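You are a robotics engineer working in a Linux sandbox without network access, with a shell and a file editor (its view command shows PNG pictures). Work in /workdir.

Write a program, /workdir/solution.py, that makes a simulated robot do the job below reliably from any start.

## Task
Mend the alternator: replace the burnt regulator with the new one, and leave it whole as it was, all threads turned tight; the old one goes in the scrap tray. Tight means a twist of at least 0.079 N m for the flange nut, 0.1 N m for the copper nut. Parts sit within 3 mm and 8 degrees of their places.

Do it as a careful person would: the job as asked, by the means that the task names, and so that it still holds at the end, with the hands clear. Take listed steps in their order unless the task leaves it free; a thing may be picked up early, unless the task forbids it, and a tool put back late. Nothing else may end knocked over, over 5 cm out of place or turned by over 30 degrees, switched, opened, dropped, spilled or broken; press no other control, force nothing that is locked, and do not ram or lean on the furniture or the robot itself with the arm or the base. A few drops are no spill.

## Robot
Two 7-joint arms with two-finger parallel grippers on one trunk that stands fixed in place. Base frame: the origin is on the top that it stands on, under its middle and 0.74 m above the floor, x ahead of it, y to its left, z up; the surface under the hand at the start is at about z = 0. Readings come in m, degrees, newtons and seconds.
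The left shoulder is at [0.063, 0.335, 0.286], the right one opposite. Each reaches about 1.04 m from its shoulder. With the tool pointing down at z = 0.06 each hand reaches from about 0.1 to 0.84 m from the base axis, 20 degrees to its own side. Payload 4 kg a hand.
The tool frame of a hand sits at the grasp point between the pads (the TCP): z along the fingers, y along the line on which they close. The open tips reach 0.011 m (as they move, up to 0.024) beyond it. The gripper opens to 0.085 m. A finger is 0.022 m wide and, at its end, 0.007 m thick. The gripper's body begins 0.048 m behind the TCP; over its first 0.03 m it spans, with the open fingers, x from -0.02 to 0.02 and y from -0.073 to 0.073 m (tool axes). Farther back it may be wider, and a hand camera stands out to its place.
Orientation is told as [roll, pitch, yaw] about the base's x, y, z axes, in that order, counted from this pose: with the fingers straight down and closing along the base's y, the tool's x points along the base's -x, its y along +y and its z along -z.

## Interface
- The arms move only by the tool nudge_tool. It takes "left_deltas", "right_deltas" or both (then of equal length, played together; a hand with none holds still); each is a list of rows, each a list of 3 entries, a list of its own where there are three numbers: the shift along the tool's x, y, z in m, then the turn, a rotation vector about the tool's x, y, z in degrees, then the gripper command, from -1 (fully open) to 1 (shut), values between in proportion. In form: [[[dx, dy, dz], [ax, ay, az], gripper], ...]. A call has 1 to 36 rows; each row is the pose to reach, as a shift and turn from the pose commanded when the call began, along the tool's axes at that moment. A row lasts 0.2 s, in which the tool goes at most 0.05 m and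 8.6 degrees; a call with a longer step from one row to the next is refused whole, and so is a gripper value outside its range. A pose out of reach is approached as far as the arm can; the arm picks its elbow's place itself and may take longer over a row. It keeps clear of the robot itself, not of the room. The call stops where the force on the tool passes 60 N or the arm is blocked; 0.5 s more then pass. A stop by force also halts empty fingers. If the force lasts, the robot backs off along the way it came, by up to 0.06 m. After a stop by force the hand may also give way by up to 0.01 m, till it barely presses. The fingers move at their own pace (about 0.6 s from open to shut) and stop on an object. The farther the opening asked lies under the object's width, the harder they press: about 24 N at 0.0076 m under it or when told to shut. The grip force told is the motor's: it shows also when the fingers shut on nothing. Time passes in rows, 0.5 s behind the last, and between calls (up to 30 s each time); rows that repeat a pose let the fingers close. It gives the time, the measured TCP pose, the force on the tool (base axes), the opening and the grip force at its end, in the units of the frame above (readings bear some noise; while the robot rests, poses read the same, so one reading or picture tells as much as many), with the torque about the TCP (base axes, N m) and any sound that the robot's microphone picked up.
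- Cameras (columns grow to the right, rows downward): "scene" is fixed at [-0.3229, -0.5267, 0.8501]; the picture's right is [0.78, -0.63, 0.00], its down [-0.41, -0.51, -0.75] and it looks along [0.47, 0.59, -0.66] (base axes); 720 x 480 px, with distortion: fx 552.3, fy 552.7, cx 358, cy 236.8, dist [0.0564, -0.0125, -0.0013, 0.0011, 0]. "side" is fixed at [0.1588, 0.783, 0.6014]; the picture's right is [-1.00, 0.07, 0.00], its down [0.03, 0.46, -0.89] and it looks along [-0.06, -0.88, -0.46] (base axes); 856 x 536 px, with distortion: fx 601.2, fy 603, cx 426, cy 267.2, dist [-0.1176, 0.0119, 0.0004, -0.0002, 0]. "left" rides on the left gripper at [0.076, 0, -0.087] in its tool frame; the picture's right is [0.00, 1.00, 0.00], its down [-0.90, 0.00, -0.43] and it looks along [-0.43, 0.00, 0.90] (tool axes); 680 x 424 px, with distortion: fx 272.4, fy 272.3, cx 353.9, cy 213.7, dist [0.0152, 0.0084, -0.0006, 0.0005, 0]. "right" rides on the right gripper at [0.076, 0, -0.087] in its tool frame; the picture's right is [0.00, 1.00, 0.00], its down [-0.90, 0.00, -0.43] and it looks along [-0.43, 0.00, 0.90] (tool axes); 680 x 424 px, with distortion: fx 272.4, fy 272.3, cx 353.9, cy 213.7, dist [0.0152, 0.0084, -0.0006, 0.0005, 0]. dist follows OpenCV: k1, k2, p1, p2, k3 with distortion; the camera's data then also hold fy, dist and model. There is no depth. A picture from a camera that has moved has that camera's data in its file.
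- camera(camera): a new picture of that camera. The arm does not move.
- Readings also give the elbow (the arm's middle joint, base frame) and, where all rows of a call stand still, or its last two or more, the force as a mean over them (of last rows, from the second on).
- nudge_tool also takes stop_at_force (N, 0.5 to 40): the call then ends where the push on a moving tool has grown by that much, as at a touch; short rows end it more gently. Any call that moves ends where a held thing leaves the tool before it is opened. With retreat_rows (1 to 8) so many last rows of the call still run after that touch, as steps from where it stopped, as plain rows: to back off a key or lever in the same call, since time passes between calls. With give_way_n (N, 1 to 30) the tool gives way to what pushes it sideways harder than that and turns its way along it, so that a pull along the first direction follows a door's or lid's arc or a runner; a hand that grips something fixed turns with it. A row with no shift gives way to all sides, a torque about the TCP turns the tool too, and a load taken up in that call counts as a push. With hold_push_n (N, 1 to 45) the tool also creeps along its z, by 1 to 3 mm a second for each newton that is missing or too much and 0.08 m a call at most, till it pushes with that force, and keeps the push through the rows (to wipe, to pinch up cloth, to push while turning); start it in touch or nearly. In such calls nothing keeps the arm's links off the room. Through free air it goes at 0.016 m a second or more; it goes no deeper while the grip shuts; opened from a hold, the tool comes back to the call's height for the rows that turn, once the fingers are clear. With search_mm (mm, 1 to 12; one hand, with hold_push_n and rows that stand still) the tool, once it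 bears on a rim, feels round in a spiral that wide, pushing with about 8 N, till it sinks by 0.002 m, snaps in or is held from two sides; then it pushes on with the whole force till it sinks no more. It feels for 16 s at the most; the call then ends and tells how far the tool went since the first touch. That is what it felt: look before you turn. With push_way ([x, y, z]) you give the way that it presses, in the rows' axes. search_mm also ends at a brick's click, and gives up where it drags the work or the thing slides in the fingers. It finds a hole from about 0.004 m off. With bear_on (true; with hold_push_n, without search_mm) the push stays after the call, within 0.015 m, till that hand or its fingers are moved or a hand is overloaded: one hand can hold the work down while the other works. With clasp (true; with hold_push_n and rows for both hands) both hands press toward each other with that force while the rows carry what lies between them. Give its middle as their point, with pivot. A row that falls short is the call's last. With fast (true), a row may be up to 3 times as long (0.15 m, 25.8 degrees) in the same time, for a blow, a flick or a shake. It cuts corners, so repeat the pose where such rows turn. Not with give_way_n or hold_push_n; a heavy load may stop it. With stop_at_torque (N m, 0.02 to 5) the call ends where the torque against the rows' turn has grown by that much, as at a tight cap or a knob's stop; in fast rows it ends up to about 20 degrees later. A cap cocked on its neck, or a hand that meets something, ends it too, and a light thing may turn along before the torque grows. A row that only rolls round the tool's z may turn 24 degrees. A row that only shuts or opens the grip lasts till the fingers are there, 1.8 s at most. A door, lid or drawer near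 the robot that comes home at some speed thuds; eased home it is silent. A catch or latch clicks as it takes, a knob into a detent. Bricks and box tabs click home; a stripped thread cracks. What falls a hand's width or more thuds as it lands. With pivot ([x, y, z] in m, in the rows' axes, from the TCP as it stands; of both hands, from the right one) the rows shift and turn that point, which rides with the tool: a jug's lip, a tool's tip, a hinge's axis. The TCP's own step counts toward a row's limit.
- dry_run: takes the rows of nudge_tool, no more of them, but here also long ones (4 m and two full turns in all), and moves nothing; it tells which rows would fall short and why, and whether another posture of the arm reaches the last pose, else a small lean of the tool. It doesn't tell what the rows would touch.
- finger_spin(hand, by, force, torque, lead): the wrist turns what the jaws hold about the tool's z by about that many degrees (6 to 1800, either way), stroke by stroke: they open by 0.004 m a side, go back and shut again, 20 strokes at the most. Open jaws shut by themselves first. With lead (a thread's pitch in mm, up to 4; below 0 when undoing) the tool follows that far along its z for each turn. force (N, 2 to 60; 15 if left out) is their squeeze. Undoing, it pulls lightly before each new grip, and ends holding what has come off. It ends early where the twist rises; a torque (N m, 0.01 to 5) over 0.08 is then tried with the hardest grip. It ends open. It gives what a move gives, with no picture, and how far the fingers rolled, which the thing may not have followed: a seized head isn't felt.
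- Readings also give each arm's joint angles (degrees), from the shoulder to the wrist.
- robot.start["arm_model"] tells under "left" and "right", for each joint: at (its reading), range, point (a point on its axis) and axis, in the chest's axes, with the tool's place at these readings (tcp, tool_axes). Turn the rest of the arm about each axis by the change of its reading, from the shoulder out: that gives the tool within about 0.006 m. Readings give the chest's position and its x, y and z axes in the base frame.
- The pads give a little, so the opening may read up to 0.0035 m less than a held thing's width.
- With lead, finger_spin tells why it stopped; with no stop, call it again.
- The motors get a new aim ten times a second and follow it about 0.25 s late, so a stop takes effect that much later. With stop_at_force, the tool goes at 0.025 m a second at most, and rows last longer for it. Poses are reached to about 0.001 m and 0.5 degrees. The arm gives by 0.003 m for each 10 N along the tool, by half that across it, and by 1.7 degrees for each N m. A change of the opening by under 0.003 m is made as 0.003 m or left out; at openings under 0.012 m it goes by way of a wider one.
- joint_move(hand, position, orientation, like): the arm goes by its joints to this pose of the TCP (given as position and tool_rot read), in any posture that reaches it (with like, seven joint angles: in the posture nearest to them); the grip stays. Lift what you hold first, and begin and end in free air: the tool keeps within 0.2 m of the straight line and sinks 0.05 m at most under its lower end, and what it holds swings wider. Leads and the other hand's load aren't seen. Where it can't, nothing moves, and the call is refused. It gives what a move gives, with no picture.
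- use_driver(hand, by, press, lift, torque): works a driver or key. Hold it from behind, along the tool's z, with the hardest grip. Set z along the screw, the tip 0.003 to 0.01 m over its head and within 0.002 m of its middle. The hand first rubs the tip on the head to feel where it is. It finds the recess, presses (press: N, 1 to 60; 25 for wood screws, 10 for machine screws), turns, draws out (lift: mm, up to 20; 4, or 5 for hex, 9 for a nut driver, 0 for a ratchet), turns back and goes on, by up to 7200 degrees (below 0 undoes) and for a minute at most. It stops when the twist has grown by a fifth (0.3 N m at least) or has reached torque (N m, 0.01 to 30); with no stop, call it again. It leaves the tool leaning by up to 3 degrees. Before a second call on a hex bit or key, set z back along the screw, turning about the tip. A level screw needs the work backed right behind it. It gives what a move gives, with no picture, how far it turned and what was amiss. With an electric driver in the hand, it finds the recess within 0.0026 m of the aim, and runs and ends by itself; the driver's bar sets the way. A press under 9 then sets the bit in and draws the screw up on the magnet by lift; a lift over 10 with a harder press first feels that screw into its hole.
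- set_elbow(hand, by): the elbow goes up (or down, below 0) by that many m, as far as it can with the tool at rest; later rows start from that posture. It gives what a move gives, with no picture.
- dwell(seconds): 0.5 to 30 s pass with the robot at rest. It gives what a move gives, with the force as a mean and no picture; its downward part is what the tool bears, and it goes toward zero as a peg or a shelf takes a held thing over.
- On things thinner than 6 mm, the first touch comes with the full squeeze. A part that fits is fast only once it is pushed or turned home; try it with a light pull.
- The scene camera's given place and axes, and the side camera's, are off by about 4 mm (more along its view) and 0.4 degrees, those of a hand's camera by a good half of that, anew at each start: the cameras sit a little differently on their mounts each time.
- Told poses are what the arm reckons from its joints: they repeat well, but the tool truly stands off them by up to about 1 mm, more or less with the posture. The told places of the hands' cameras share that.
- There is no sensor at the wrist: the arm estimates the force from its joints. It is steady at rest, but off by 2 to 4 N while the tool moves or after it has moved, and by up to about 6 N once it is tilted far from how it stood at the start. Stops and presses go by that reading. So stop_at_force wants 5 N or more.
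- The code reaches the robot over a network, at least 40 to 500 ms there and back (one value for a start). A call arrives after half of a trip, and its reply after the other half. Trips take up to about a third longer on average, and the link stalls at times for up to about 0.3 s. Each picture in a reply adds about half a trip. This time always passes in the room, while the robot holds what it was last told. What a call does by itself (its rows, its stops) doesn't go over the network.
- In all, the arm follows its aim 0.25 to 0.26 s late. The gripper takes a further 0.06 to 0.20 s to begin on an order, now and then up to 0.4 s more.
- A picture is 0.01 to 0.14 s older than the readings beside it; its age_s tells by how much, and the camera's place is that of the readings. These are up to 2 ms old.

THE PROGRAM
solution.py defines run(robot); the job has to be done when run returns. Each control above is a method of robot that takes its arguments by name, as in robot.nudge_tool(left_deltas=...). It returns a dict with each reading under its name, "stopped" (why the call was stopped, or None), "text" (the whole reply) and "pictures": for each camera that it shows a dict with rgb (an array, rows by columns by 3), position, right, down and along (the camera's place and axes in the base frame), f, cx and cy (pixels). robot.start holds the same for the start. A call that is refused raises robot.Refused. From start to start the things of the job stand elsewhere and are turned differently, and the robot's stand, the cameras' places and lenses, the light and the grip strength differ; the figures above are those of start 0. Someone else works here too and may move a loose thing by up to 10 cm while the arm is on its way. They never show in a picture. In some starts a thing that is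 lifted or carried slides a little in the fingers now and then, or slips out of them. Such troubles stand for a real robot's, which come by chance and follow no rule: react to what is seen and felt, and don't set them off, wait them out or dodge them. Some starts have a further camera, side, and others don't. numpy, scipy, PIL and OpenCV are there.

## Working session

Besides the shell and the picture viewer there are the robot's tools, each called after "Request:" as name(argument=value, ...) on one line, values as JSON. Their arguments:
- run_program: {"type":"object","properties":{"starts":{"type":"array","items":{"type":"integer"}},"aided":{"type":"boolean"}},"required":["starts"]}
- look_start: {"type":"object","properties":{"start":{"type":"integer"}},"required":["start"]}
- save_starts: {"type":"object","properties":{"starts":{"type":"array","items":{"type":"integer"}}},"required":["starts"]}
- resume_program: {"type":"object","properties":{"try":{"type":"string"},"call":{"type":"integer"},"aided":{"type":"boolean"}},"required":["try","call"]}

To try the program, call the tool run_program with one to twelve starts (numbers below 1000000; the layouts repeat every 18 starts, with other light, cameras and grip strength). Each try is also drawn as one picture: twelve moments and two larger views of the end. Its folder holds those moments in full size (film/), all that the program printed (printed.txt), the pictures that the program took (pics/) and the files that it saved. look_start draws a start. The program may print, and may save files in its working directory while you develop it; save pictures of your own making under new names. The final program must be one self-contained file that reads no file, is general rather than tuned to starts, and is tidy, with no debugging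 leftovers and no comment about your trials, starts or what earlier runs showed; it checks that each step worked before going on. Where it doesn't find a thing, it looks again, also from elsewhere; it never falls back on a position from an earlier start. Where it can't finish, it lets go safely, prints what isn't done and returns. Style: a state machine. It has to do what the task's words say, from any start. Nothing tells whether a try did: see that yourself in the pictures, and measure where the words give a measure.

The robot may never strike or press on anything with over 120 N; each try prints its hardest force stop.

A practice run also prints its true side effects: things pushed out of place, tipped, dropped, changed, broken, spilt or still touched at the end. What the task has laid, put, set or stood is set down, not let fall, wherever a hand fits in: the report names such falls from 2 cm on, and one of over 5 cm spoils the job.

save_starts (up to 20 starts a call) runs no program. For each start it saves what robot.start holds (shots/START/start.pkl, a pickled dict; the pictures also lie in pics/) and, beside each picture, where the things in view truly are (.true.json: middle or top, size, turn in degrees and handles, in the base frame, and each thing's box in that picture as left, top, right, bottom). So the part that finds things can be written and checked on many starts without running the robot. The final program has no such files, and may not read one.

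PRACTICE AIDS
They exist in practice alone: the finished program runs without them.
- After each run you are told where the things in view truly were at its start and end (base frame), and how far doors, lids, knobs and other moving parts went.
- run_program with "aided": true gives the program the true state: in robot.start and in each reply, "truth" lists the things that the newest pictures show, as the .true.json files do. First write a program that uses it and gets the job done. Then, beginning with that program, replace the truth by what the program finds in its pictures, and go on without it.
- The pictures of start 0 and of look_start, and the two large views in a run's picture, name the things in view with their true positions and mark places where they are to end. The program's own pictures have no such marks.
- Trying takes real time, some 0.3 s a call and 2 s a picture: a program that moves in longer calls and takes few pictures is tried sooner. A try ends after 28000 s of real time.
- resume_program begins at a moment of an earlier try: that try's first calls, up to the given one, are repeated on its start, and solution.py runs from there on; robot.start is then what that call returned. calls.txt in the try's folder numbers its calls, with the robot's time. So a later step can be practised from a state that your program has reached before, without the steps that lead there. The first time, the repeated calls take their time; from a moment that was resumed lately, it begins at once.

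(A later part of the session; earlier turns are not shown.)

```bash
cd /workdir; ls; wc -l src/*; cat dev/b.sh; ls runs | tail -12
```

```text
bak
dev
pics
runs
shots
solution.py
src
start0
tmp
  213 src/a_geometry.py
  205 src/b_things.py
  312 src/c_vision.py
  186 src/d_arm.py
  372 src/e_bench.py
  706 src/f_job.py
 1994 total
#!/bin/bash
# build: b.sh [tails...]
cd /workdir; cat src/[a-z]_*.py "$@" > solution.py; python3 -c "import ast;ast.parse(open('solution.py').read())"
038_start130
039_start124
040_start125
041_start130
042_start128
043_start127
044_start127
045_start123
045_start129
046_start130
047_start126
047_start128
```

```bash
cd /workdir; cat src/a_geometry.py src/b_things.py
```

```text
"""Mend the alternator: take it apart, swap the regulator and build it up again.

Lengths are millimetres and angles degrees; poses are 4 x 4 matrices in the base frame.
A hand's frame has its origin at the TCP, z up along the fingers and x toward its camera.
A part's frame has its origin in the part's underside.
"""
import collections
import copy
import enum
import itertools
import math
from dataclasses import dataclass, field, replace
from functools import cache, cached_property

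import cv2
import numpy as np
from scipy.ndimage import binary_dilation, gaussian_filter
from scipy.optimize import least_squares
from scipy.spatial import ConvexHull
from scipy.spatial.transform import Rotation


class Trouble(Exception):
    """A step has not worked."""


class NoWay(Trouble):
    """The arm cannot get to a pose."""


# ---------------------------------------------------------------------------- geometry

def wrap(angle):
    return (angle + 180) % 360 - 180


def motion(shift=(0, 0, 0), turn=(0, 0, 0)):
    pose = np.eye(4)
    pose[:3, :3] = Rotation.from_rotvec(turn, degrees=True).as_matrix()
    pose[:3, 3] = shift
    return pose


def frame(x=0, y=0, z=0, yaw=0):
    return motion((x, y, z), (0, 0, yaw))


def inverse(pose):
    return np.linalg.inv(pose)


def apply(pose, points):
    return np.asarray(points) @ pose[:3, :3].T + pose[:3, 3]


def turn_of(pose):
    return Rotation.from_matrix(pose[:3, :3]).as_rotvec(degrees=True)


def yaw_of(pose):
    return math.degrees(math.atan2(pose[1, 0] - pose[0, 1], pose[0, 0] + pose[1, 1]))


def lean_of(pose):
    return turn_of(pose @ frame(yaw=-yaw_of(pose)))


def angle_of(pose):
    return float(np.linalg.norm(turn_of(pose)))


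def raised(pose, by):
    return frame(z=by) @ pose


def at_height(pose, z):
    return raised(pose, z - pose[2, 3])


def apart(one, other):
    """The level distance between two poses."""
    return math.dist(one[:2, 3], other[:2, 3])


def circle(x, y, radius, count, start=0, end=360):
    angles = np.radians(np.linspace(start, end, count, endpoint=end - start < 360))
    return np.c_[x + radius * np.cos(angles), y + radius * np.sin(angles)]


def level(outline, z):
    return np.c_[outline, np.full(len(outline), float(z))]


def lattice(*axes):
    return np.stack(np.meshgrid(*axes, indexing="ij"), -1).reshape(-1, len(axes))


def rectangle(xs, ys):
    return lattice(xs, ys)[[0, 1, 3, 2, 0]]


def between(start, end, spacing):
    count = max(1, int(np.linalg.norm(np.subtract(end, start)) / spacing))
    return np.linspace(start, end, 2 * count + 1)[1::2]


class Solid:
    """A convex body, spanned by its corners."""

    def __init__(self, corners):
        self.corners = np.asarray(corners, float)
        self.hull = ConvexHull(self.corners)
        planes = np.unique(self.hull.equations.round(4) + 0.0, axis=0).astype(np.float32)
        self.normals, self.offsets = planes[:, :3], planes[:, 3]

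    def moved(self, pose):
        return Solid(apply(pose, self.corners))

    def gap(self, points):
        """How far the points at least lie outside."""
        return (points @ self.normals.T + self.offsets).max(-1)

    def blocks(self, eye, points, swell=0.0):
        """Whether the body, swollen by so much, stands between the eye and each point."""
        height = (self.normals @ eye + self.offsets - swell).astype(np.float32)
        climb = (points - eye).astype(np.float32) @ self.normals.T
        crossing = -height / np.where(climb == 0, 1e-9, climb)
        enter = np.where(climb < 0, crossing, 0).max(-1)
        leave = np.where(climb >= 0, crossing, 1).min(-1)
        return np.maximum(enter, 0) < np.minimum(leave, 1)

    def skin(self, spacing):
        pairs = {tuple(sorted(pair)) for face in self.hull.simplices
                 for pair in itertools.combinations(face, 2)}
        lines = [between(self.corners[a], self.corners[b], spacing) for a, b in pairs]
        return np.vstack([self.corners, *lines])


def box(xs, ys, zs):
    return Solid(lattice(xs, ys, zs))


def column(outline, bottom, top):
    return Solid(np.vstack([level(outline, bottom), level(outline, top)]))


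class Shape:
    """How a thing looks: the solids that hide things, and the edges that show."""

    def __init__(self, spacing=1.5):
        self.spacing, self.pose = spacing, np.eye(4)
        self.solids, self.barrels, self.points, self.tangents = [], [], [], []

    def line(self, *corners):
        for start, end in zip(corners, corners[1:]):
            points, way = between(start, end, self.spacing), np.subtract(end, start)
            self.points.extend(points)
            self.tangents.extend([way / np.linalg.norm(way)] * len(points))
        return self

    def ring(self, x, y, radius, z):
        count = max(16, int(2 * math.pi * radius / self.spacing))
        self.points.extend(level(circle(x, y, radius, count), z))
        self.tangents.extend(level(circle(0, 0, 1, count, 90, 450), 0))
        return self

    def cylinder(self, x, y, radius, bottom, top):
        self.solids.append(column(circle(x, y, radius, 20), bottom, top))
        self.barrels.append((x, y, radius, bottom, top))
        return self.ring(x, y, radius, bottom).ring(x, y, radius, top)

    def prism(self, outline, bottom, top):
        self.solids.append(column(outline, bottom, top))
        for corner in outline:
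            self.line((*corner, bottom), (*corner, top))
        closed = [*outline, outline[0]]
        return self.line(*level(closed, bottom)).line(*level(closed, top))

    def block(self, xs, ys, zs):
        return self.prism(rectangle(xs, ys)[:4], *zs)

    def moved(self, pose):
        shape = copy.copy(self)
        shape.pose = pose @ self.pose
        return shape

    @property
    def outline(self):
        return apply(self.pose, self.points)

    @property
    def middle(self):
        return np.array([0, 0, self.outline[:, 2].max() / 2])

    @property
    def radius(self):
        return np.linalg.norm(self.outline[:, :2], axis=1).max()

    def edges(self, eye):
        """Points on the edges that are seen from the eye, and the edges' ways there."""
        eye, up = apply(inverse(self.pose), eye), self.pose[2, :3]
        sides = Shape(self.spacing)
        for x, y, radius, bottom, top in self.barrels:
            toward = math.degrees(math.atan2(eye[1] - y, eye[0] - x))
            aside = math.degrees(math.acos(min(1, radius / math.dist(eye[:2], (x, y)))))
            for spot in circle(x, y, radius, 2, toward - aside, toward + aside):
                sides.line((*spot, bottom), (*spot, top))
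        points = np.array(self.points + sides.points)
        shown = np.ones(len(points), bool)
        for solid in self.solids:
            shown &= ~solid.blocks(eye, points + 0.3 * up, swell=-0.1)
        tangents = np.array(self.tangents + sides.tangents)
        return apply(self.pose, points[shown]), tangents[shown] @ self.pose[:3, :3].T


# ---------------------------------------------------------------------------- the things

STUDS = ((-26.4, 39.9), (-26.4, -39.9))
TERMINAL = (34.6, 30.0)
COVER_SEAT, COVER_TOP, HUB_TOP = 129.0, 161.0, 134.0
COVER_SLOTS = (10, -10, -30, -50, -70, -90, -150, -170, 170, 150, 95, 75)
COVER_LABEL = (21.2, 46.2)
TRAY_FLOOR, TRAY_RIM = 4.0, 30.0
LEAFLET_FRONT, LEAFLET_HEIGHT, LEAFLET_SLOPE = -96.5, 265.0, 0.6


def with_slots(shape, z):
    for yaw, side in itertools.product(COVER_SLOTS, (-1, 1)):
        shape.line(*apply(frame(yaw=yaw), [(25, 1.9 * side, z), (53, 3.2 * side, z)]))
    return shape


def cover_shape(z=0.0):
    shape = Shape(2.5).cylinder(0, 0, 64.3, z, z + 32).cylinder(0, 0, 13.6, z + 32, z + 48)
    return with_slots(shape, z + 32)


def hollow_cover_shape():
    shape = Shape(2.5).cylinder(0, 0, 13.6, 32, 48).ring(0, 0, 64.3, 0).ring(0, 0, 64.3, 32).ring(0, 0, 62, 0)
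    outer, inner = (circle(0, 0, radius, 21, 0, 359) for radius in (64.3, 62))
    shape.barrels.append((0, 0, 64.3, 0, 32))
    shape.solids.append(column(outer, 30, 32))
    shape.solids.extend(column([*outer[k:k + 2], *inner[k:k + 2]], 0, 32) for k in range(20))
    return with_slots(shape, 30)


def nut_shape(flange, flats, bore, x=0.0, y=0.0, z=0.0, shape=None):
    shape = (shape or Shape(1.0)).ring(x, y, flange / 2, z + 0.6)
    shape.solids.append(column(circle(x, y, flats / 2, 12), z, z + 8.8))
    return shape.ring(x, y, flats / 2 - 0.1, z + 8.8).ring(x, y, bore / 2 + 0.15, z + 8.8)


def lying_nut_shape(flange, flats, bore, on_flat):
    shape = Shape(1.0).cylinder(0, 0, flange / 2, 0, 1.2)
    if on_flat:
        shape.prism(circle(0, 0, 0.565 * flats, 6, 30, 390), 1.2, 8.6)
    else:
        shape.cylinder(0, 0, 0.53 * flats, 1.2, 8.6)
    return shape.ring(0, 0, bore / 2 + 0.15, 0).ring(0, 0, bore / 2 + 0.15, 8.6)


def bush_shape():
    return Shape(1.0).cylinder(0, 0, 10.4, 0, 11.7).ring(0, 0, 4.4, 0).ring(0, 0, 4.4, 11.7)


def whole_shape():
    """The alternator's top with all parts on it."""
    shape = cover_shape(COVER_SEAT).cylinder(*TERMINAL, 10.4, COVER_TOP, COVER_TOP + 11.7)
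    for stud in STUDS:
        nut_shape(14, 10, 6, *stud, COVER_TOP, shape)
    return nut_shape(17, 13, 8, *TERMINAL, COVER_TOP + 12, shape)


def regulator_shape():
    shape = (Shape().block((-17.6, 8.4), (-21.6, 21.6), (0, 16.3))
             .block((-29, -16), (-10.5, 10.5), (2, 13))
             .block((8.6, 16.5), (-7, 7), (2, 18))
             .block((-4.8, 4.8), (-34, 34), (0, 8.8)))
    for _, y in STUDS:
        shape.cylinder(0, y, 6.4, 0, 24).ring(0, y, 3.5, 0).ring(0, y, 3.5, 24)
    for y in np.arange(-3, 4) * 6.0:
        shape.line(*level(rectangle((-16, 6.5), (y - 0.8, y + 0.8)), 21.6))
    return shape


def guard_shape():
    outer, inner = (circle(0, 0, radius, 11, -115, 115) for radius in (12.4, 8.1))
    lid = np.vstack([outer, [(-17.5, 6.2), (-17.5, -6.2)]])
    shape = Shape().line(*level([*lid, lid[0]], 23)).line(*level([*lid[-3:], lid[0]], 20))
    shape.line(*level([*outer, *inner[::-1], outer[0]], 0))
    for corner in (*outer[[0, -1]], *inner[[0, -1]]):
        shape.line((*corner, 0), (*corner, 20))
    shape.barrels.append((0, 0, 12.4, 0, 23))
    shape.solids.append(column(lid, 20, 23))
    shape.solids.extend(column([*outer[k:k + 2], *inner[k:k + 2]], 0, 23) for k in range(10))
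    return shape


def on_leaflet(spots):
    y, z = np.array(spots, float).T
    return np.c_[LEAFLET_FRONT + LEAFLET_SLOPE * z, y, z]


ALTERNATOR_SOLIDS = (box((-76, 76), (-101, 101), (0, 12)), column(circle(0, 0, 67, 16), 0, 178),
                     column(circle(*TERMINAL, 11, 8), 0, 188),
                     *(column(circle(0, y, 13, 8), 0, 63) for y in (-80, -68, 68, 80)))
STUD_SOLIDS = (*(column(circle(*stud, 4, 8), 0, 173) for stud in STUDS),
               column(circle(*TERMINAL, 5, 8), 0, 188), column(circle(*TERMINAL, 9, 8), 0, COVER_TOP),
               column(circle(0, 0, 8, 8), 0, 156))
BOLT_SOLIDS = tuple(column(circle(*spot, 8, 8), 0, 21) for spot in lattice((-60, 60), (-85, 85)))
TRAY_WALLS = tuple([box((56 * side, 61 * side), (-81, 81), (0, TRAY_RIM)) for side in (-1, 1)]
                   + [box((-61, 61), (76 * side, 81 * side), (0, TRAY_RIM)) for side in (-1, 1)])
TRAY_SOLID = box((-61, 61), (-81, 81), (0, TRAY_RIM))
LEAFLET_SOLID = Solid([(x, y, z) for y in (-211, 211) for x, z in (
    (LEAFLET_FRONT, 0), (LEAFLET_FRONT + LEAFLET_SLOPE * LEAFLET_HEIGHT, LEAFLET_HEIGHT),
    (97, LEAFLET_HEIGHT), (97, 0))])
WALL_SOLID = box((0, 60), (-900, 900), (0, 1000))
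POST_SOLIDS = (column(circle(0, 0, 50, 12), 0, 75), box((-112, 74), (-28, 28), (65, 105)),
               column(circle(-73, 0, 37, 8), 70, 125),
               Solid(np.vstack([level(circle(4, 0, 25, 8), 100),
                                level(circle(-186, 0, 25, 8), 800)])))


def finger_reach(opening):
    """How far the fingertips stand beyond the TCP."""
    return 24 - 57 + math.sqrt(57 ** 2 - (opening / 2 - 5) ** 2)


def finger_solids(opening):
    tip, solids = -finger_reach(opening), [box((-20, 20), (-22, 22), (48, 90))]
    for side in (-1, 1):
        inner = opening / 2 * side
        solids += [box((-11, 11), (inner, inner + 7.5 * side), (tip, tip + 38)),
                   box((-11, 11), (inner + 5 * side, inner + 15 * side), (tip + 17, tip + 45)),
                   Solid(np.vstack([
                       lattice((-19, 19), (inner + 4 * side, inner + 30 * side), (tip + 38,)),
                       lattice((-19, 19), (10 * side, 73 * side), (74, 88))]))]
    return solids


WRIST_SOLIDS = (column(circle(0, 0, 43, 10), 88, 330), box((57, 103), (-22, 22), (77, 120)),
                box((30, 93), (-48, 48), (136, 168)), box((-58, -35), (-21, 21), (84, 126)))


# ---------------------------------------------------------------------------- colours

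def ramp(values, low, high):
    return np.clip((values - low) / (high - low), 0, 1)


def dark(r, g, b):
    return 1 - ramp(np.maximum(np.maximum(r, g), b), 0.4, 0.55)


def brown(r, g, b):
    return ramp(-abs((r - b) / (r + 0.1) - 0.25), -0.19, -0.11) * dark(r, g, b)


def red(r, g, b):
    return ramp((r - np.maximum(g, b)) / (r + 0.1), 0.12, 0.3) * ramp((b - g) / (r + 0.1), -0.2, -0.1)


def yellow(r, g, b):
    return ramp((g - b) / (r + 0.1), 0.2, 0.35)


def copper(r, g, b):
    warm = ramp((r - g) / (r + 0.1), 0.06, 0.16) * ramp((g - b) / (r + 0.1), 0.04, 0.1)
    return warm * (1 - yellow(r, g, b))


def grey(r, g, b):
    return (1 - ramp(np.ptp([r, g, b], axis=0) / (g + 0.1), 0.15, 0.35)) * ramp(g, 0.2, 0.35)


def blue(r, g, b):
    return ramp((b - np.maximum(r, g)) / (b + 0.1), 0.08, 0.2)


def teal(r, g, b):
    return ramp((np.minimum(g, b) - r) / (g + 0.1), 0.2, 0.35)


@dataclass
class Pattern:
    """Spots of a thing that have a colour, and spots about it that have not."""
    colour: object
    inside: np.ndarray
    outside: np.ndarray
    blur: float
    step: float
    yaws: tuple = (0,)


COVER_PATTERN = Pattern(
    dark, level(np.vstack([circle(0, 0, 18, 6), circle(0, 0, 40, 10), circle(0, 0, 58, 20)]), COVER_TOP),
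    level(circle(0, 0, 74, 24), COVER_TOP), 3, 4)
LEAFLET_PATTERN = Pattern(
    red, on_leaflet([(163, 180), (140, 170), (112, 175), (18, 173), (-12, 169), (18, 97), (-12, 93),
                     (152, 96), (124, 91), (24, 32), (2, 23), (-22, 28), (-94, 64), (-94, 22),
                     (-172, 64), (-172, 22)]),
    on_leaflet([(190, 185), (70, 178), (-55, 175), (70, 100), (-55, 100), (190, 100), (70, 28),
                (-62, 35), (-133, 42), (-200, 42), (140, 148), (2, 146), (-133, 90), (140, 65)]),
    3, 10, tuple(range(-60, 61, 4)))
WALL_PATTERN = Pattern(
    teal, level(lattice((4, 12, 30), range(-380, -200, 20)), 0),
    level(lattice((-4, -12, -30), range(-380, -200, 20)), 0), 1, 10)
TRAY_PATTERN = Pattern(
    yellow, level(lattice((-48, -24, 0, 24, 48), (-68, -34, 0, 34, 68)), 20),
    level(np.vstack([lattice((-70, 70), range(-70, 71, 28)), lattice(range(-50, 51, 25), (-90, 90))]), 20),
    3, 10, tuple(range(-90, 90, 6)))
REGULATOR_PATTERN = Pattern(
    blue, np.vstack([level(lattice((-15, -4, 7), (-19, -9, 0, 9, 19)), 14),
                     level(lattice((-26, -21), (-7, 0, 7)), 12), [(12, 0, 16)],
                     level(lattice((-2, 2), (-31, -26, 26, 31)), 8)]),
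    level([(-35, 0), (22, 0), *lattice((-25, 15), (-17, 17)), *lattice((-14, 12), (-30, 30)),
           (0, -50), (0, 50)], 8),
    1, 6, tuple(range(-180, 180, 10)))
```

```bash
cd /workdir; cat src/c_vision.py src/d_arm.py
```

```text
# ---------------------------------------------------------------------------- vision

def camera_pose(data):
    turn = Rotation.from_matrix(np.transpose([data["right"], data["down"], data["along"]]))
    return motion(1000 * np.array(data["position"], float), turn.as_rotvec(degrees=True))


class Picture:
    """A picture from a hand's camera, with its colours taken relative to the table's white."""

    def __init__(self, data, arm):
        self.arm, self.opening, self.told = arm, arm.opening, camera_pose(data)
        self.hand = self.told @ inverse(arm.mount)
        self.focus = np.array([data["f"], data.get("fy", data["f"])])
        self.centre = np.array([data["cx"], data["cy"]])
        self.distortion = np.array(data.get("dist", np.zeros(5)), float)
        rgb = np.asarray(data["rgb"], np.float32)[..., :3]
        some = rgb[::4, ::4].reshape(-1, 3)
        grey = some[some.min(1) >= 0.7 * some.max(1)]
        white = np.median(grey[grey.sum(1) >= np.percentile(grey.sum(1), 65)], axis=0)
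        self.tone = cv2.GaussianBlur(rgb / white, (0, 0), 0.6)
        self.size = np.array(rgb.shape[1::-1])

    @property
    def camera(self):
        return self.told @ self.arm.mount_error

    @property
    def eye(self):
        return self.camera[:3, 3]

    def project(self, points, camera=None):
        x, y, z = np.moveaxis(apply(inverse(self.camera if camera is None else camera), points), -1, 0)
        x, y = x / np.maximum(z, 1e-3), y / np.maximum(z, 1e-3)
        k1, k2, p1, p2, k3 = self.distortion
        r2 = np.minimum(x * x + y * y, 3)
        scale = 1 + r2 * (k1 + r2 * (k2 + r2 * k3)) + 2 * np.clip(p1 * y + p2 * x, -0.1, 0.1)
        return np.stack([x * scale + p2 * r2, y * scale + p1 * r2], -1) * self.focus + self.centre

    def pixel_at(self, pose):
        """How wide a pixel is at this pose."""
        return math.dist(self.eye, pose[:3, 3]) / self.focus[0]

    def sight_lines(self, pixels):
        flat = ((pixels - self.centre) / self.focus).reshape(-1, 1, 2)
        flat = cv2.undistortPoints(flat, np.eye(3), self.distortion).reshape(-1, 2)
        return level(flat, 1) @ self.camera[:3, :3].T

    def clear(self, screens=(), margin=2):
        """The pixels that show neither the fingers nor any of these solids."""
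        covered = np.zeros(self.size[::-1], np.uint8)
        if screens:
            columns, rows = (np.arange(1, size, 3) for size in self.size)
            ends = self.eye + 3000 * self.sight_lines(lattice(rows, columns)[:, ::-1])
            hit = np.any([solid.blocks(self.eye, ends, swell=2) for solid in screens], axis=0)
            covered = cv2.resize(hit.reshape(len(rows), -1).astype(np.uint8), tuple(self.size),
                                 interpolation=cv2.INTER_NEAREST)
        for solid in finger_solids(self.opening):
            corners = self.project(apply(self.hand, solid.corners)).round().astype(np.int32)
            cv2.fillConvexPoly(covered, cv2.convexHull(corners), 1)
        covered[[0, -1]] = covered[:, [0, -1]] = 1
        return cv2.dilate(covered, np.ones((2 * margin + 1,) * 2, np.uint8)) == 0

    def at(self, image, pixels):
        columns, rows = np.moveaxis(np.clip(pixels + 0.5, 0, self.size - 1).astype(int), -1, 0)
        return image[rows, columns]

    def colour(self, test, blur):
        return cv2.GaussianBlur(test(*np.moveaxis(self.tone, -1, 0)), (0, 0), blur)

    def tinted(self, test, shape, middles):
        """Whether the colour shows where the shape's middle would be, for each of these points."""
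        pixel = np.median(np.linalg.norm(middles - self.eye, axis=1)) / self.focus[0]
        return self.at(self.colour(test, 0.35 * shape.radius / pixel), self.project(middles)) > 0.35

    @cached_property
    def grain(self):
        """The way across the edge at each pixel, as a complex number with twice that angle."""
        down, right = np.gradient(self.tone, axis=(0, 1))
        twice = ((right + 1j * down) ** 2).sum(2)
        distinct = ramp(np.sqrt(abs(twice) / (self.tone.mean(2) + 0.02)), 0.015, 0.06)
        return gaussian_filter(distinct * twice / (abs(twice) + 1e-9), 0.8)

    def nearest_edges(self, pixels, normals, reach):
        """How far along each normal the nearest strong edge lies, and how distinct it is."""
        steps = np.arange(-reach - 1, reach + 1.01, 0.25)
        across = pixels[:, None] + steps[:, None] * normals[:, None]
        along = normals[:, None, ::-1] * (1, -1)
        profile = sum(cv2.remap(self.tone, (across + side * along).astype(np.float32), None,
                                cv2.INTER_CUBIC) for side in (-1, 0, 1)) / 3
        slope = np.linalg.norm(profile[:, 4:] - profile[:, :-4], axis=2)
        slope /= np.sqrt(profile.mean((1, 2)) + 0.02)[:, None]
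        before, here, after, steps = slope[:, :-2], slope[:, 1:-1], slope[:, 2:], steps[3:-3]
        peaks = (here >= before) & (here > after)
        best = np.arange(len(pixels)), (peaks * here * np.exp(-(steps / reach) ** 2)).argmax(1)
        bend = np.minimum(before[best] - 2 * here[best] + after[best], -1e-6)
        shift = np.clip(0.5 * (before[best] - after[best]) / bend, -1, 1)
        return steps[best[1]] + 0.25 * shift, peaks[best] * ramp(here[best], 0.02, 0.1)


def find_pattern(pictures, pattern, xs, ys, screens, yaws=None):
    """The pose among those given at which the pattern agrees best, and how well (0 to 1)."""
    spots, places = np.vstack([pattern.inside, pattern.outside]), level(lattice(xs, ys), 0)
    layers = []
    for picture in pictures:
        clear = picture.clear(screens, margin=4)
        layers.append((picture, np.dstack([picture.colour(pattern.colour, pattern.blur) * clear, clear])))
    best = (-1, None)
    for yaw in pattern.yaws if yaws is None else yaws:
        points = places[:, None] + apply(frame(yaw=yaw), spots)
        sums = sum(picture.at(layer, picture.project(points)) for picture, layer in layers)
        share = sums[..., 0] / np.maximum(sums[..., 1], 1)
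        score = share[:, :len(pattern.inside)].mean(1) - share[:, len(pattern.inside):].mean(1)
        if score.max() > best[0]:
            best = (score.max(), frame(*places[score.argmax()], yaw))
    return best[1], best[0]


def about(pose, reach):
    x, y = pose[:2, 3]
    return x - reach, x + reach, y - reach, y + reach


def search(pictures, pattern, area, screens=()):
    """Looks for a pattern over an area (x from, x to, y from, y to), first coarsely, then finely."""
    step = pattern.step
    pose, _ = find_pattern(pictures, pattern, np.arange(*area[:2], step), np.arange(*area[2:], step), screens)
    near = np.linspace(-1.5, 1.5, 13)
    yaws = yaw_of(pose) + near * (pattern.yaws[1] - pattern.yaws[0]) if len(pattern.yaws) > 1 else None
    return find_pattern(pictures, pattern, pose[0, 3] + step * near, pose[1, 3] + step * near, screens, yaws)


def shown_edges(picture, shape, pose, clear):
    """The shape's edge points that the picture shows, their pixels and the normals there."""
    points, tangents = shape.edges(apply(inverse(pose), picture.eye))
    pixels = picture.project(apply(pose, points))
    way = picture.project(apply(pose, points + tangents)) - pixels
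    length = np.linalg.norm(way, axis=1)
    shown = picture.at(clear, pixels) & (length > 0.2)
    return points[shown], pixels[shown], way[shown, ::-1] * (1, -1) / length[shown, None]


def match_edges(picture, shape, poses, shifts, blur=0.0):
    """Which of the poses, under which of the shifts, lays the shape best on the picture's edges."""
    clear = picture.clear()
    grain, best = gaussian_filter(picture.grain * clear, blur), (-1.0, poses[0])
    for pose in poses:
        points, _, normals = shown_edges(picture, shape, pose, np.ones_like(clear))
        every = max(1, len(points) // 100)
        pixels = picture.project(apply(pose, points[::every]) + shifts[:, None])
        agreement = (picture.at(grain, pixels) @ (normals[::every] @ (1, -1j)) ** 2).real
        scores = agreement / np.maximum(picture.at(clear, pixels).sum(1), 0.5 * pixels.shape[1] + 1)
        if scores.max() > best[0]:
            best = (scores.max(), motion(shifts[scores.argmax()]) @ pose)
    return best


def fit_edges(pictures, shape, guess, slack, axes=None, start=None, reaches=(4, 3, 2, 1.5), calibrate=False):
    """Moves a shape until its edges lie on those of the pictures.

    slack tells how uncertain the guess is along and about the axes (by default its own). With
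    calibrate, the camera's place on the hand is mended too. Gives the pose and the share of
    the edges that are found.
    """
    axes, pose = (guess if given is None else given for given in (axes, start))
    arm, within = pictures[0].arm, inverse(axes) @ guess
    slack = np.r_[slack, (3, 3, 3, 0.4, 0.4, 0.4) if calibrate else np.zeros(6)]
    free, values, share = slack > 0, np.zeros(12), 0.0
    first_error, clears = arm.mount_error, [picture.clear() for picture in pictures]

    def unpack(scaled):
        values[free] = scaled * slack[free]
        return axes @ motion(values[:3], values[3:6]) @ within, first_error @ motion(values[6:9], values[9:])

    def misses(scaled, marks):
        trial, error = unpack(scaled)
        return np.concatenate([
            ((picture.project(apply(trial, points), picture.told @ error) - pixels) * normals).sum(1)
            for picture, points, pixels, normals in marks])

    def costs(change, scaled, marks, weights, scale):
        miss = misses(scaled + change, marks) / scale
        tamed = scale * np.sign(miss) * np.sqrt(np.log1p(miss * miss))
        return np.r_[weights * tamed, 0.1 * math.sqrt(len(miss) / len(marks)) * (scaled + change)]

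    step = inverse(axes) @ pose @ inverse(within)
    scaled = np.r_[step[:3, 3], turn_of(step), np.zeros(6)][free] / slack[free]
    for reach in reaches:
        marks, weights = [], []
        for picture, clear in zip(pictures, clears):
            points, pixels, normals = shown_edges(picture, shape, pose, clear)
            if len(points) >= 12:
                offsets, distinct = picture.nearest_edges(pixels, normals, reach)
                marks.append((picture, points, pixels + offsets[:, None] * normals, normals))
                weights.extend(distinct)
        if not marks:
            return pose, 0.0
        weights = np.array(weights)
        scaled += least_squares(costs, np.zeros(len(scaled)), max_nfev=8,
                                args=(scaled, marks, weights, max(0.35, reach / 4))).x
        share = np.mean((weights > 0.25) & (np.abs(misses(scaled, marks)) < 0.9))
        pose, arm.mount_error = unpack(scaled)
    return pose, float(share)


def steps_within(reach, step):
    return step * np.arange(-round(reach / step), round(reach / step) + 1)


def turned_ways(picture, kind, pose, reach):
    """The pose, turned by up to so much, in steps that the picture tells apart."""
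    step = math.degrees(2.5 * picture.pixel_at(pose) / kind.shape.radius)
    return [pose @ frame(yaw=yaw) for yaw in steps_within(0 if kind.round else min(reach, 180), step)]


def rate(picture, kind, guess, slack, axes=None):
    """How well (0 to 2) a part shows within about three times the slack of the guess, and at which pose."""
    axes = guess if axes is None else axes
    shifts = lattice(*(steps_within(3 * along, 1.6 * picture.pixel_at(guess)) for along in slack[:3]))
    poses = turned_ways(picture, kind, guess, 3 * slack[5])
    score, start = match_edges(picture, kind.shape, poses, shifts @ axes[:3, :3].T)
    slack = np.r_[slack[:5], 0 if kind.round else slack[5]]
    pose, share = fit_edges([picture], kind.shape, guess, slack, axes, start)
    return score + share, pose


def sight(picture, kind, guess, slack, axes=None, least=0.85):
    """The pose of a part that is near the guess, or None."""
    score, pose = rate(picture, kind, guess, slack, axes)
    return pose if score > least else None


def rate_in_all(pictures, kind, guess, slack):
    """Of the poses that the single pictures suggest, the one on which they agree best, with its score."""
    poses = [rate(picture, kind, guess, slack)[1] for picture in pictures]
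    scores = [np.mean([rate(picture, kind, pose, (0.5, 0.5, 0, 0, 0, 2))[0] for picture in pictures])
              for pose in poses]
    return max(scores), poses[np.argmax(scores)]


def resting(shape, turn, guess):
    """The pose, so turned, at which the shape's middle is over the guess and its lowest point on its level."""
    points = apply(turn, shape.outline)
    return frame(*(guess[:3, 3] - (*points.mean(0)[:2], points[:, 2].min()))) @ turn


def rate_leaning(pictures, kind, guess):
    """Score and pose of a big part that lies about the guess and may lean on something."""
    shape, shifts = kind.shape, lattice(*[steps_within(15, 3)] * 2, (0, 12, 24))
    leans = [lean for lean in level(lattice(*[steps_within(45, 15)] * 2), 0) if np.linalg.norm(lean) < 50]
    ways = [[resting(shape, motion(turn=lean) @ frame(yaw=yaw), guess)
             for yaw in np.arange(0, 360, math.degrees(7 / shape.radius))] for lean in leans]
    fits = []
    for picture in pictures:
        matches = [match_edges(picture, shape, poses, shifts, blur=2.5) for poses in ways]
        for _, pose in sorted(matches, key=lambda match: -match[0])[:4]:
            fits.append(fit_edges(pictures, shape, pose, (9, 9, 9, 12, 12, 12), reaches=(7, 5, 4, 3, 2, 1.5)))
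    _, pose = rate_in_all(pictures, kind, max(fits, key=lambda fit: fit[1])[0], (1, 1, 1, 2, 2, 60))
    pose, _ = fit_edges(pictures, shape, pose, (9, 9, 9, 12, 12, 12), reaches=(5, 4, 3, 2, 1.5))
    return rate_in_all(pictures, kind, pose, (0.3, 0.3, 0.3, 0.3, 0.3, 0.3))


def scan(picture, kind, colour, places):
    """How well, and at which poses, something like a part shows among these places."""
    busy, middles = picture.clear() & (cv2.blur(abs(picture.grain), (15, 15)) > 0.08), places + kind.shape.middle
    shown = picture.at(busy | kind.big, picture.project(middles)) & picture.tinted(colour, kind.shape, middles)
    places, found = places[shown], []
    tiles = np.unique(places // (48, 48, 80), axis=0, return_inverse=True)[1].ravel()
    for tile in np.unique(tiles):
        some = places[tiles == tile]
        poses = turned_ways(picture, kind, frame(*some[0]), 180)
        found.append(match_edges(picture, kind.shape, poses, some - some[0]))
    return [(score, pose) for score, pose in found if score > 0.25]


def bare_table(pictures, cells, screens):
    """Which cells of the table are seen with nothing on them."""
    seen, marked = np.zeros(len(cells), bool), np.zeros(len(cells), bool)
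    for picture in pictures:
        tone = cv2.GaussianBlur(picture.tone, (0, 0), 1.0)
        bright = tone.mean(2)
        slope = np.hypot(*np.gradient(bright)) / (bright + 0.1)
        plain = (slope < 0.035) & (bright > 0.3) & (np.ptp(tone, axis=2) < 0.4 * bright)
        pixels = picture.project(cells)
        shown = picture.at(picture.clear(screens, margin=6), pixels)
        seen |= shown
        marked |= shown & ~picture.at(cv2.erode(plain.astype(np.uint8), np.ones((3, 3))) > 0, pixels)
    return seen & ~marked


def cover_yaw(pictures, pose, marks):
    """The cover's pose, turned to where these bright marks on it show best."""
    turns = [pose @ frame(yaw=yaw) for yaw in range(360)]
    points = np.array([apply(turn, marks) for turn in turns])
    score = sum(picture.at((1 - picture.colour(dark, 3)) * picture.clear(), picture.project(points))
                for picture in pictures)
    return turns[int(np.argmax(score.sum(1)))]


def calibrate(close, far, guess):
    """Finds the alternator and the camera's true place on the hand from views all round it."""
    arm = close[0].arm
    arm.mount_error = np.eye(4)
    middles = [search([picture], COVER_PATTERN, about(guess, 24))[0][:2, 3] for picture in close]
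    terms = np.vstack([np.c_[np.eye(2), -picture.hand[:2, :2]] for picture in close])
    x, y, *shift = np.linalg.lstsq(terms, np.ravel(middles), rcond=None)[0]
    arm.mount_error = motion((inverse(close[0].told) @ close[0].hand)[:3, :2] @ shift)
    pose = cover_yaw(close, frame(x, y), [*level(STUDS, COVER_TOP + 6), (*COVER_LABEL, COVER_TOP)])
    return fit_edges(close + far, whole_shape(), pose, (3, 3, 0, 0, 0, 5),
                     reaches=(7, 5, 4, 3, 2, 1.5, 1.5), calibrate=True)


# ---------------------------------------------------------------------------- the arms

SHUT, WIDE = 0.0, 85.0
TOOL_AXES = np.array([1, -1, -1])
UPPER_ARM, FOREARM, WRIST_HEIGHT = 421, 314, 310
NEAREST, FARTHEST, WRIST_LIMIT, BEND_LIMIT = 250, 715, 150, 115


class Arm:
    """One arm: its readings and its moves."""

    def __init__(self, robot, side):
        self.robot, self.side = robot, side
        self.sign = 1 if side == "left" else -1
        self.shoulder = np.array([60.0, 330.0 * self.sign, 286.0])
        self.read(robot.start)
        self.mount = inverse(self.pose) @ camera_pose(robot.start["pictures"][side])
        self.mount_error = np.eye(4)
        self.aim, self.jaws = self.pose, WIDE

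    def read(self, reply):
        turn = Rotation.from_euler("xyz", reply[f"{self.side}_tool_rot"], degrees=True)
        self.pose = motion(1000 * np.array(reply[f"{self.side}_position"], float),
                           turn.as_rotvec(degrees=True)) @ frame(yaw=180)
        self.opening = 1000 * reply[f"{self.side}_width"]
        self.stopped = reply.get("stopped")
        self.joints = np.array(reply[f"{self.side}_joint angles"], float)
        last_joint = -self.sign * self.joints[6]
        self.wrist = last_joint + wrap(self.wrist_at(self.pose) - last_joint)

    def look(self):
        return Picture(self.robot.camera(camera=self.side)["pictures"][self.side], self)

    def bearing(self, pose):
        x, y = pose[:2, 3] - self.shoulder[:2]
        return math.degrees(math.atan2(y, x))

    def wrist_at(self, pose):
        return wrap(yaw_of(pose) - self.bearing(pose))

    def with_wrist(self, pose, wrist):
        return frame(*pose[:3, 3], self.bearing(pose) + wrist)

    @property
    def aside(self):
        """A pose that is out of the other arm's way."""
        return self.with_wrist(frame(300, 520 * self.sign, 420), -35 * self.sign)

    def links(self, pose):
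        """Where elbow and wrist are for this pose, with the elbow at its highest."""
        wrist = apply(pose, (0, 0, WRIST_HEIGHT))
        span = math.dist(wrist, self.shoulder)
        out = (wrist - self.shoulder) / span
        up, along = (0, 0, 1) - out[2] * out, (span ** 2 + UPPER_ARM ** 2 - FOREARM ** 2) / (2 * span)
        height = math.sqrt(max(0.0, UPPER_ARM ** 2 - along ** 2))
        return self.shoulder + along * out + height * up / np.linalg.norm(up), wrist

    def reaches(self, pose):
        elbow, wrist = self.links(pose)
        return (NEAREST <= math.dist(wrist, self.shoulder) <= FARTHEST + 1
                and abs(self.wrist_at(pose)) <= WRIST_LIMIT + 1
                and (elbow - wrist) @ pose[:3, 2] >= FOREARM * math.cos(math.radians(BEND_LIMIT)))

    def under_ceiling(self, pose):
        """The pose, lowered as far as the arm's length asks."""
        wrist = apply(pose, (0, 0, WRIST_HEIGHT)) - self.shoulder
        return raised(pose, min(0.0, math.sqrt(max(0.0, FARTHEST ** 2 - wrist[:2] @ wrist[:2])) - wrist[2]))

    def line(self, start, end, step=45.0, turn_step=8.0):
        """Poses on a straight line, turning the way that the wrist allows."""
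        turn = self.wrist_at(end) - self.wrist_at(start) + self.bearing(end) - self.bearing(start)
        shift, lean = end[:3, 3] - start[:3, 3], lean_of(end) - lean_of(start)
        count = math.ceil(max(0.1, np.linalg.norm(shift) / step, math.hypot(turn, *lean) / turn_step))
        return [motion(start[:3, 3] + share * shift, lean_of(start) + share * lean)
                @ frame(yaw=yaw_of(start) + share * turn) for share in np.arange(1, count + 1) / count]

    def lines(self, corners, step=45.0, turn_step=8.0):
        return [pose for start, end in zip(corners, corners[1:])
                for pose in self.line(start, end, step, turn_step)]

    def righting(self, pose):
        """Poses on the way from a leaning pose up to an upright one."""
        upright = self.under_ceiling(frame(*pose[:2, 3], 220, yaw_of(pose)))
        return self.lines([pose, raised(pose, 50), upright], step=20)

    def rows(self, poses, jaws):
        rows, last = [], np.zeros(3)
        for pose, width in zip(poses, jaws):
            step = inverse(self.aim) @ pose
            turn = turn_of(step)
            if np.linalg.norm(turn - last) > 180:
                turn *= 1 - 360 / np.linalg.norm(turn)
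            last = turn
            rows.append([(step[:3, 3] * TOOL_AXES / 1000).tolist(), (turn * TOOL_AXES).tolist(),
                         float(np.clip(1 - 2 * width / WIDE, -1, 1))])
        return {f"{self.side}_deltas": rows}

    def can_follow(self, poses):
        some = poses[::-1][::math.ceil(len(poses) / 30)][::-1]
        return "every row is in reach" in self.robot.dry_run(**self.rows(some, [self.jaws] * len(some)))

    def play(self, poses, jaws=None, touching=False, **options):
        """Runs through the poses with the jaws so wide at each; tells whether the last was reached."""
        jaws = jaws or [self.jaws] * len(poses)
        for first in range(0, len(poses), 36):
            some, widths = poses[first:first + 36], jaws[first:first + 36]
            self.read(self.robot.nudge_tool(**self.rows(some, widths), **options))
            self.jaws, miss = widths[-1], inverse(some[-1]) @ self.pose
            if self.stopped or np.linalg.norm(miss[:3, 3]) > 8:
                self.aim = self.pose
                return False
            self.aim = some[-1] if touching else some[-1] @ motion(0.4 * miss[:3, 3], 0.4 * turn_of(miss))
        return True

    def go(self, pose, step=45.0, **options):
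        return self.play(self.line(self.aim, pose, step) + [pose], **options)

    def rise(self, by, step=45.0):
        """Goes straight up by so much, or as far as the arm's length allows."""
        goal = self.under_ceiling(raised(self.aim, by))
        if goal[2, 3] > self.aim[2, 3]:
            self.go(goal, step)

    def feel(self, pose, step=3.0, force=8.0):
        """Goes slowly to a pose, or to the first touch on the way."""
        return self.go(pose, step, touching=True, stop_at_force=force)

    def set_jaws(self, width):
        self.play([self.aim], [width], touching=True)

    @staticmethod
    def rolled(start, turn, rise=0.0):
        count = max(1, math.ceil(abs(turn) / 23.5))
        return [start @ frame(z=rise * share, yaw=turn * share)
                for share in np.arange(1, count + 1) / count]

    def roll(self, turn, rise=0.0):
        return self.play(self.rolled(self.aim, turn, rise), touching=True)

    def unwind_wrist(self):
        if abs(self.wrist) > WRIST_LIMIT + 1:
            self.roll(math.copysign(WRIST_LIMIT - 5, self.wrist) - self.wrist)

    @property
    def twisted(self):
        """Whether the joints along the arm have wound up toward their ends."""
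        return np.abs(self.joints[[0, 2, 4]]).max() > 145

    def untwist(self, pose):
        """Goes to the pose with those joints near their middles, by way of a lower elbow if need be."""
        half = self.sign * self.bearing(pose) / 2
        turn = Rotation.from_matrix((pose @ frame(yaw=180))[:3, :3]).as_euler("xyz", degrees=True)
        for elbow in (-40, -40, 80):
            try:
                self.read(self.robot.joint_move(
                    hand=self.side, position=(pose[:3, 3] / 1000).tolist(), orientation=turn.tolist(),
                    like=[-half, 5, half, 80, 0, 95, -self.sign * self.wrist_at(pose)]))
                break
            except self.robot.Refused:
                self.shift_elbow(elbow)
        self.aim = self.pose

    def shift_elbow(self, by):
        self.read(self.robot.set_elbow(hand=self.side, by=by / 1000))

    def lean(self, poses):
        """Runs through poses that lean the hand far over, and lifts the elbow again and again."""
        for first in range(0, len(poses), 4):
            self.shift_elbow(200)
            if not self.play(poses[first:first + 4]):
                return False
        return True

    def regrip(self, turn, opening, at=None):
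        """Opens, goes to a pose close by if one is given, rolls and shuts again."""
        poses = [self.aim] if at is None else [self.aim, at]
        poses += self.rolled(poses[-1], turn)
        return self.play(poses + poses[-1:], [opening] * len(poses) + [SHUT], touching=True)

    def spin(self, turn, lead, torque):
        """Lets the wrist turn a nut; tells whether the twist has stopped it."""
        self.read(self.robot.finger_spin(hand=self.side, by=turn, lead=lead, torque=torque))
        self.aim, self.jaws = self.pose, self.opening
        return bool(self.stopped)
```

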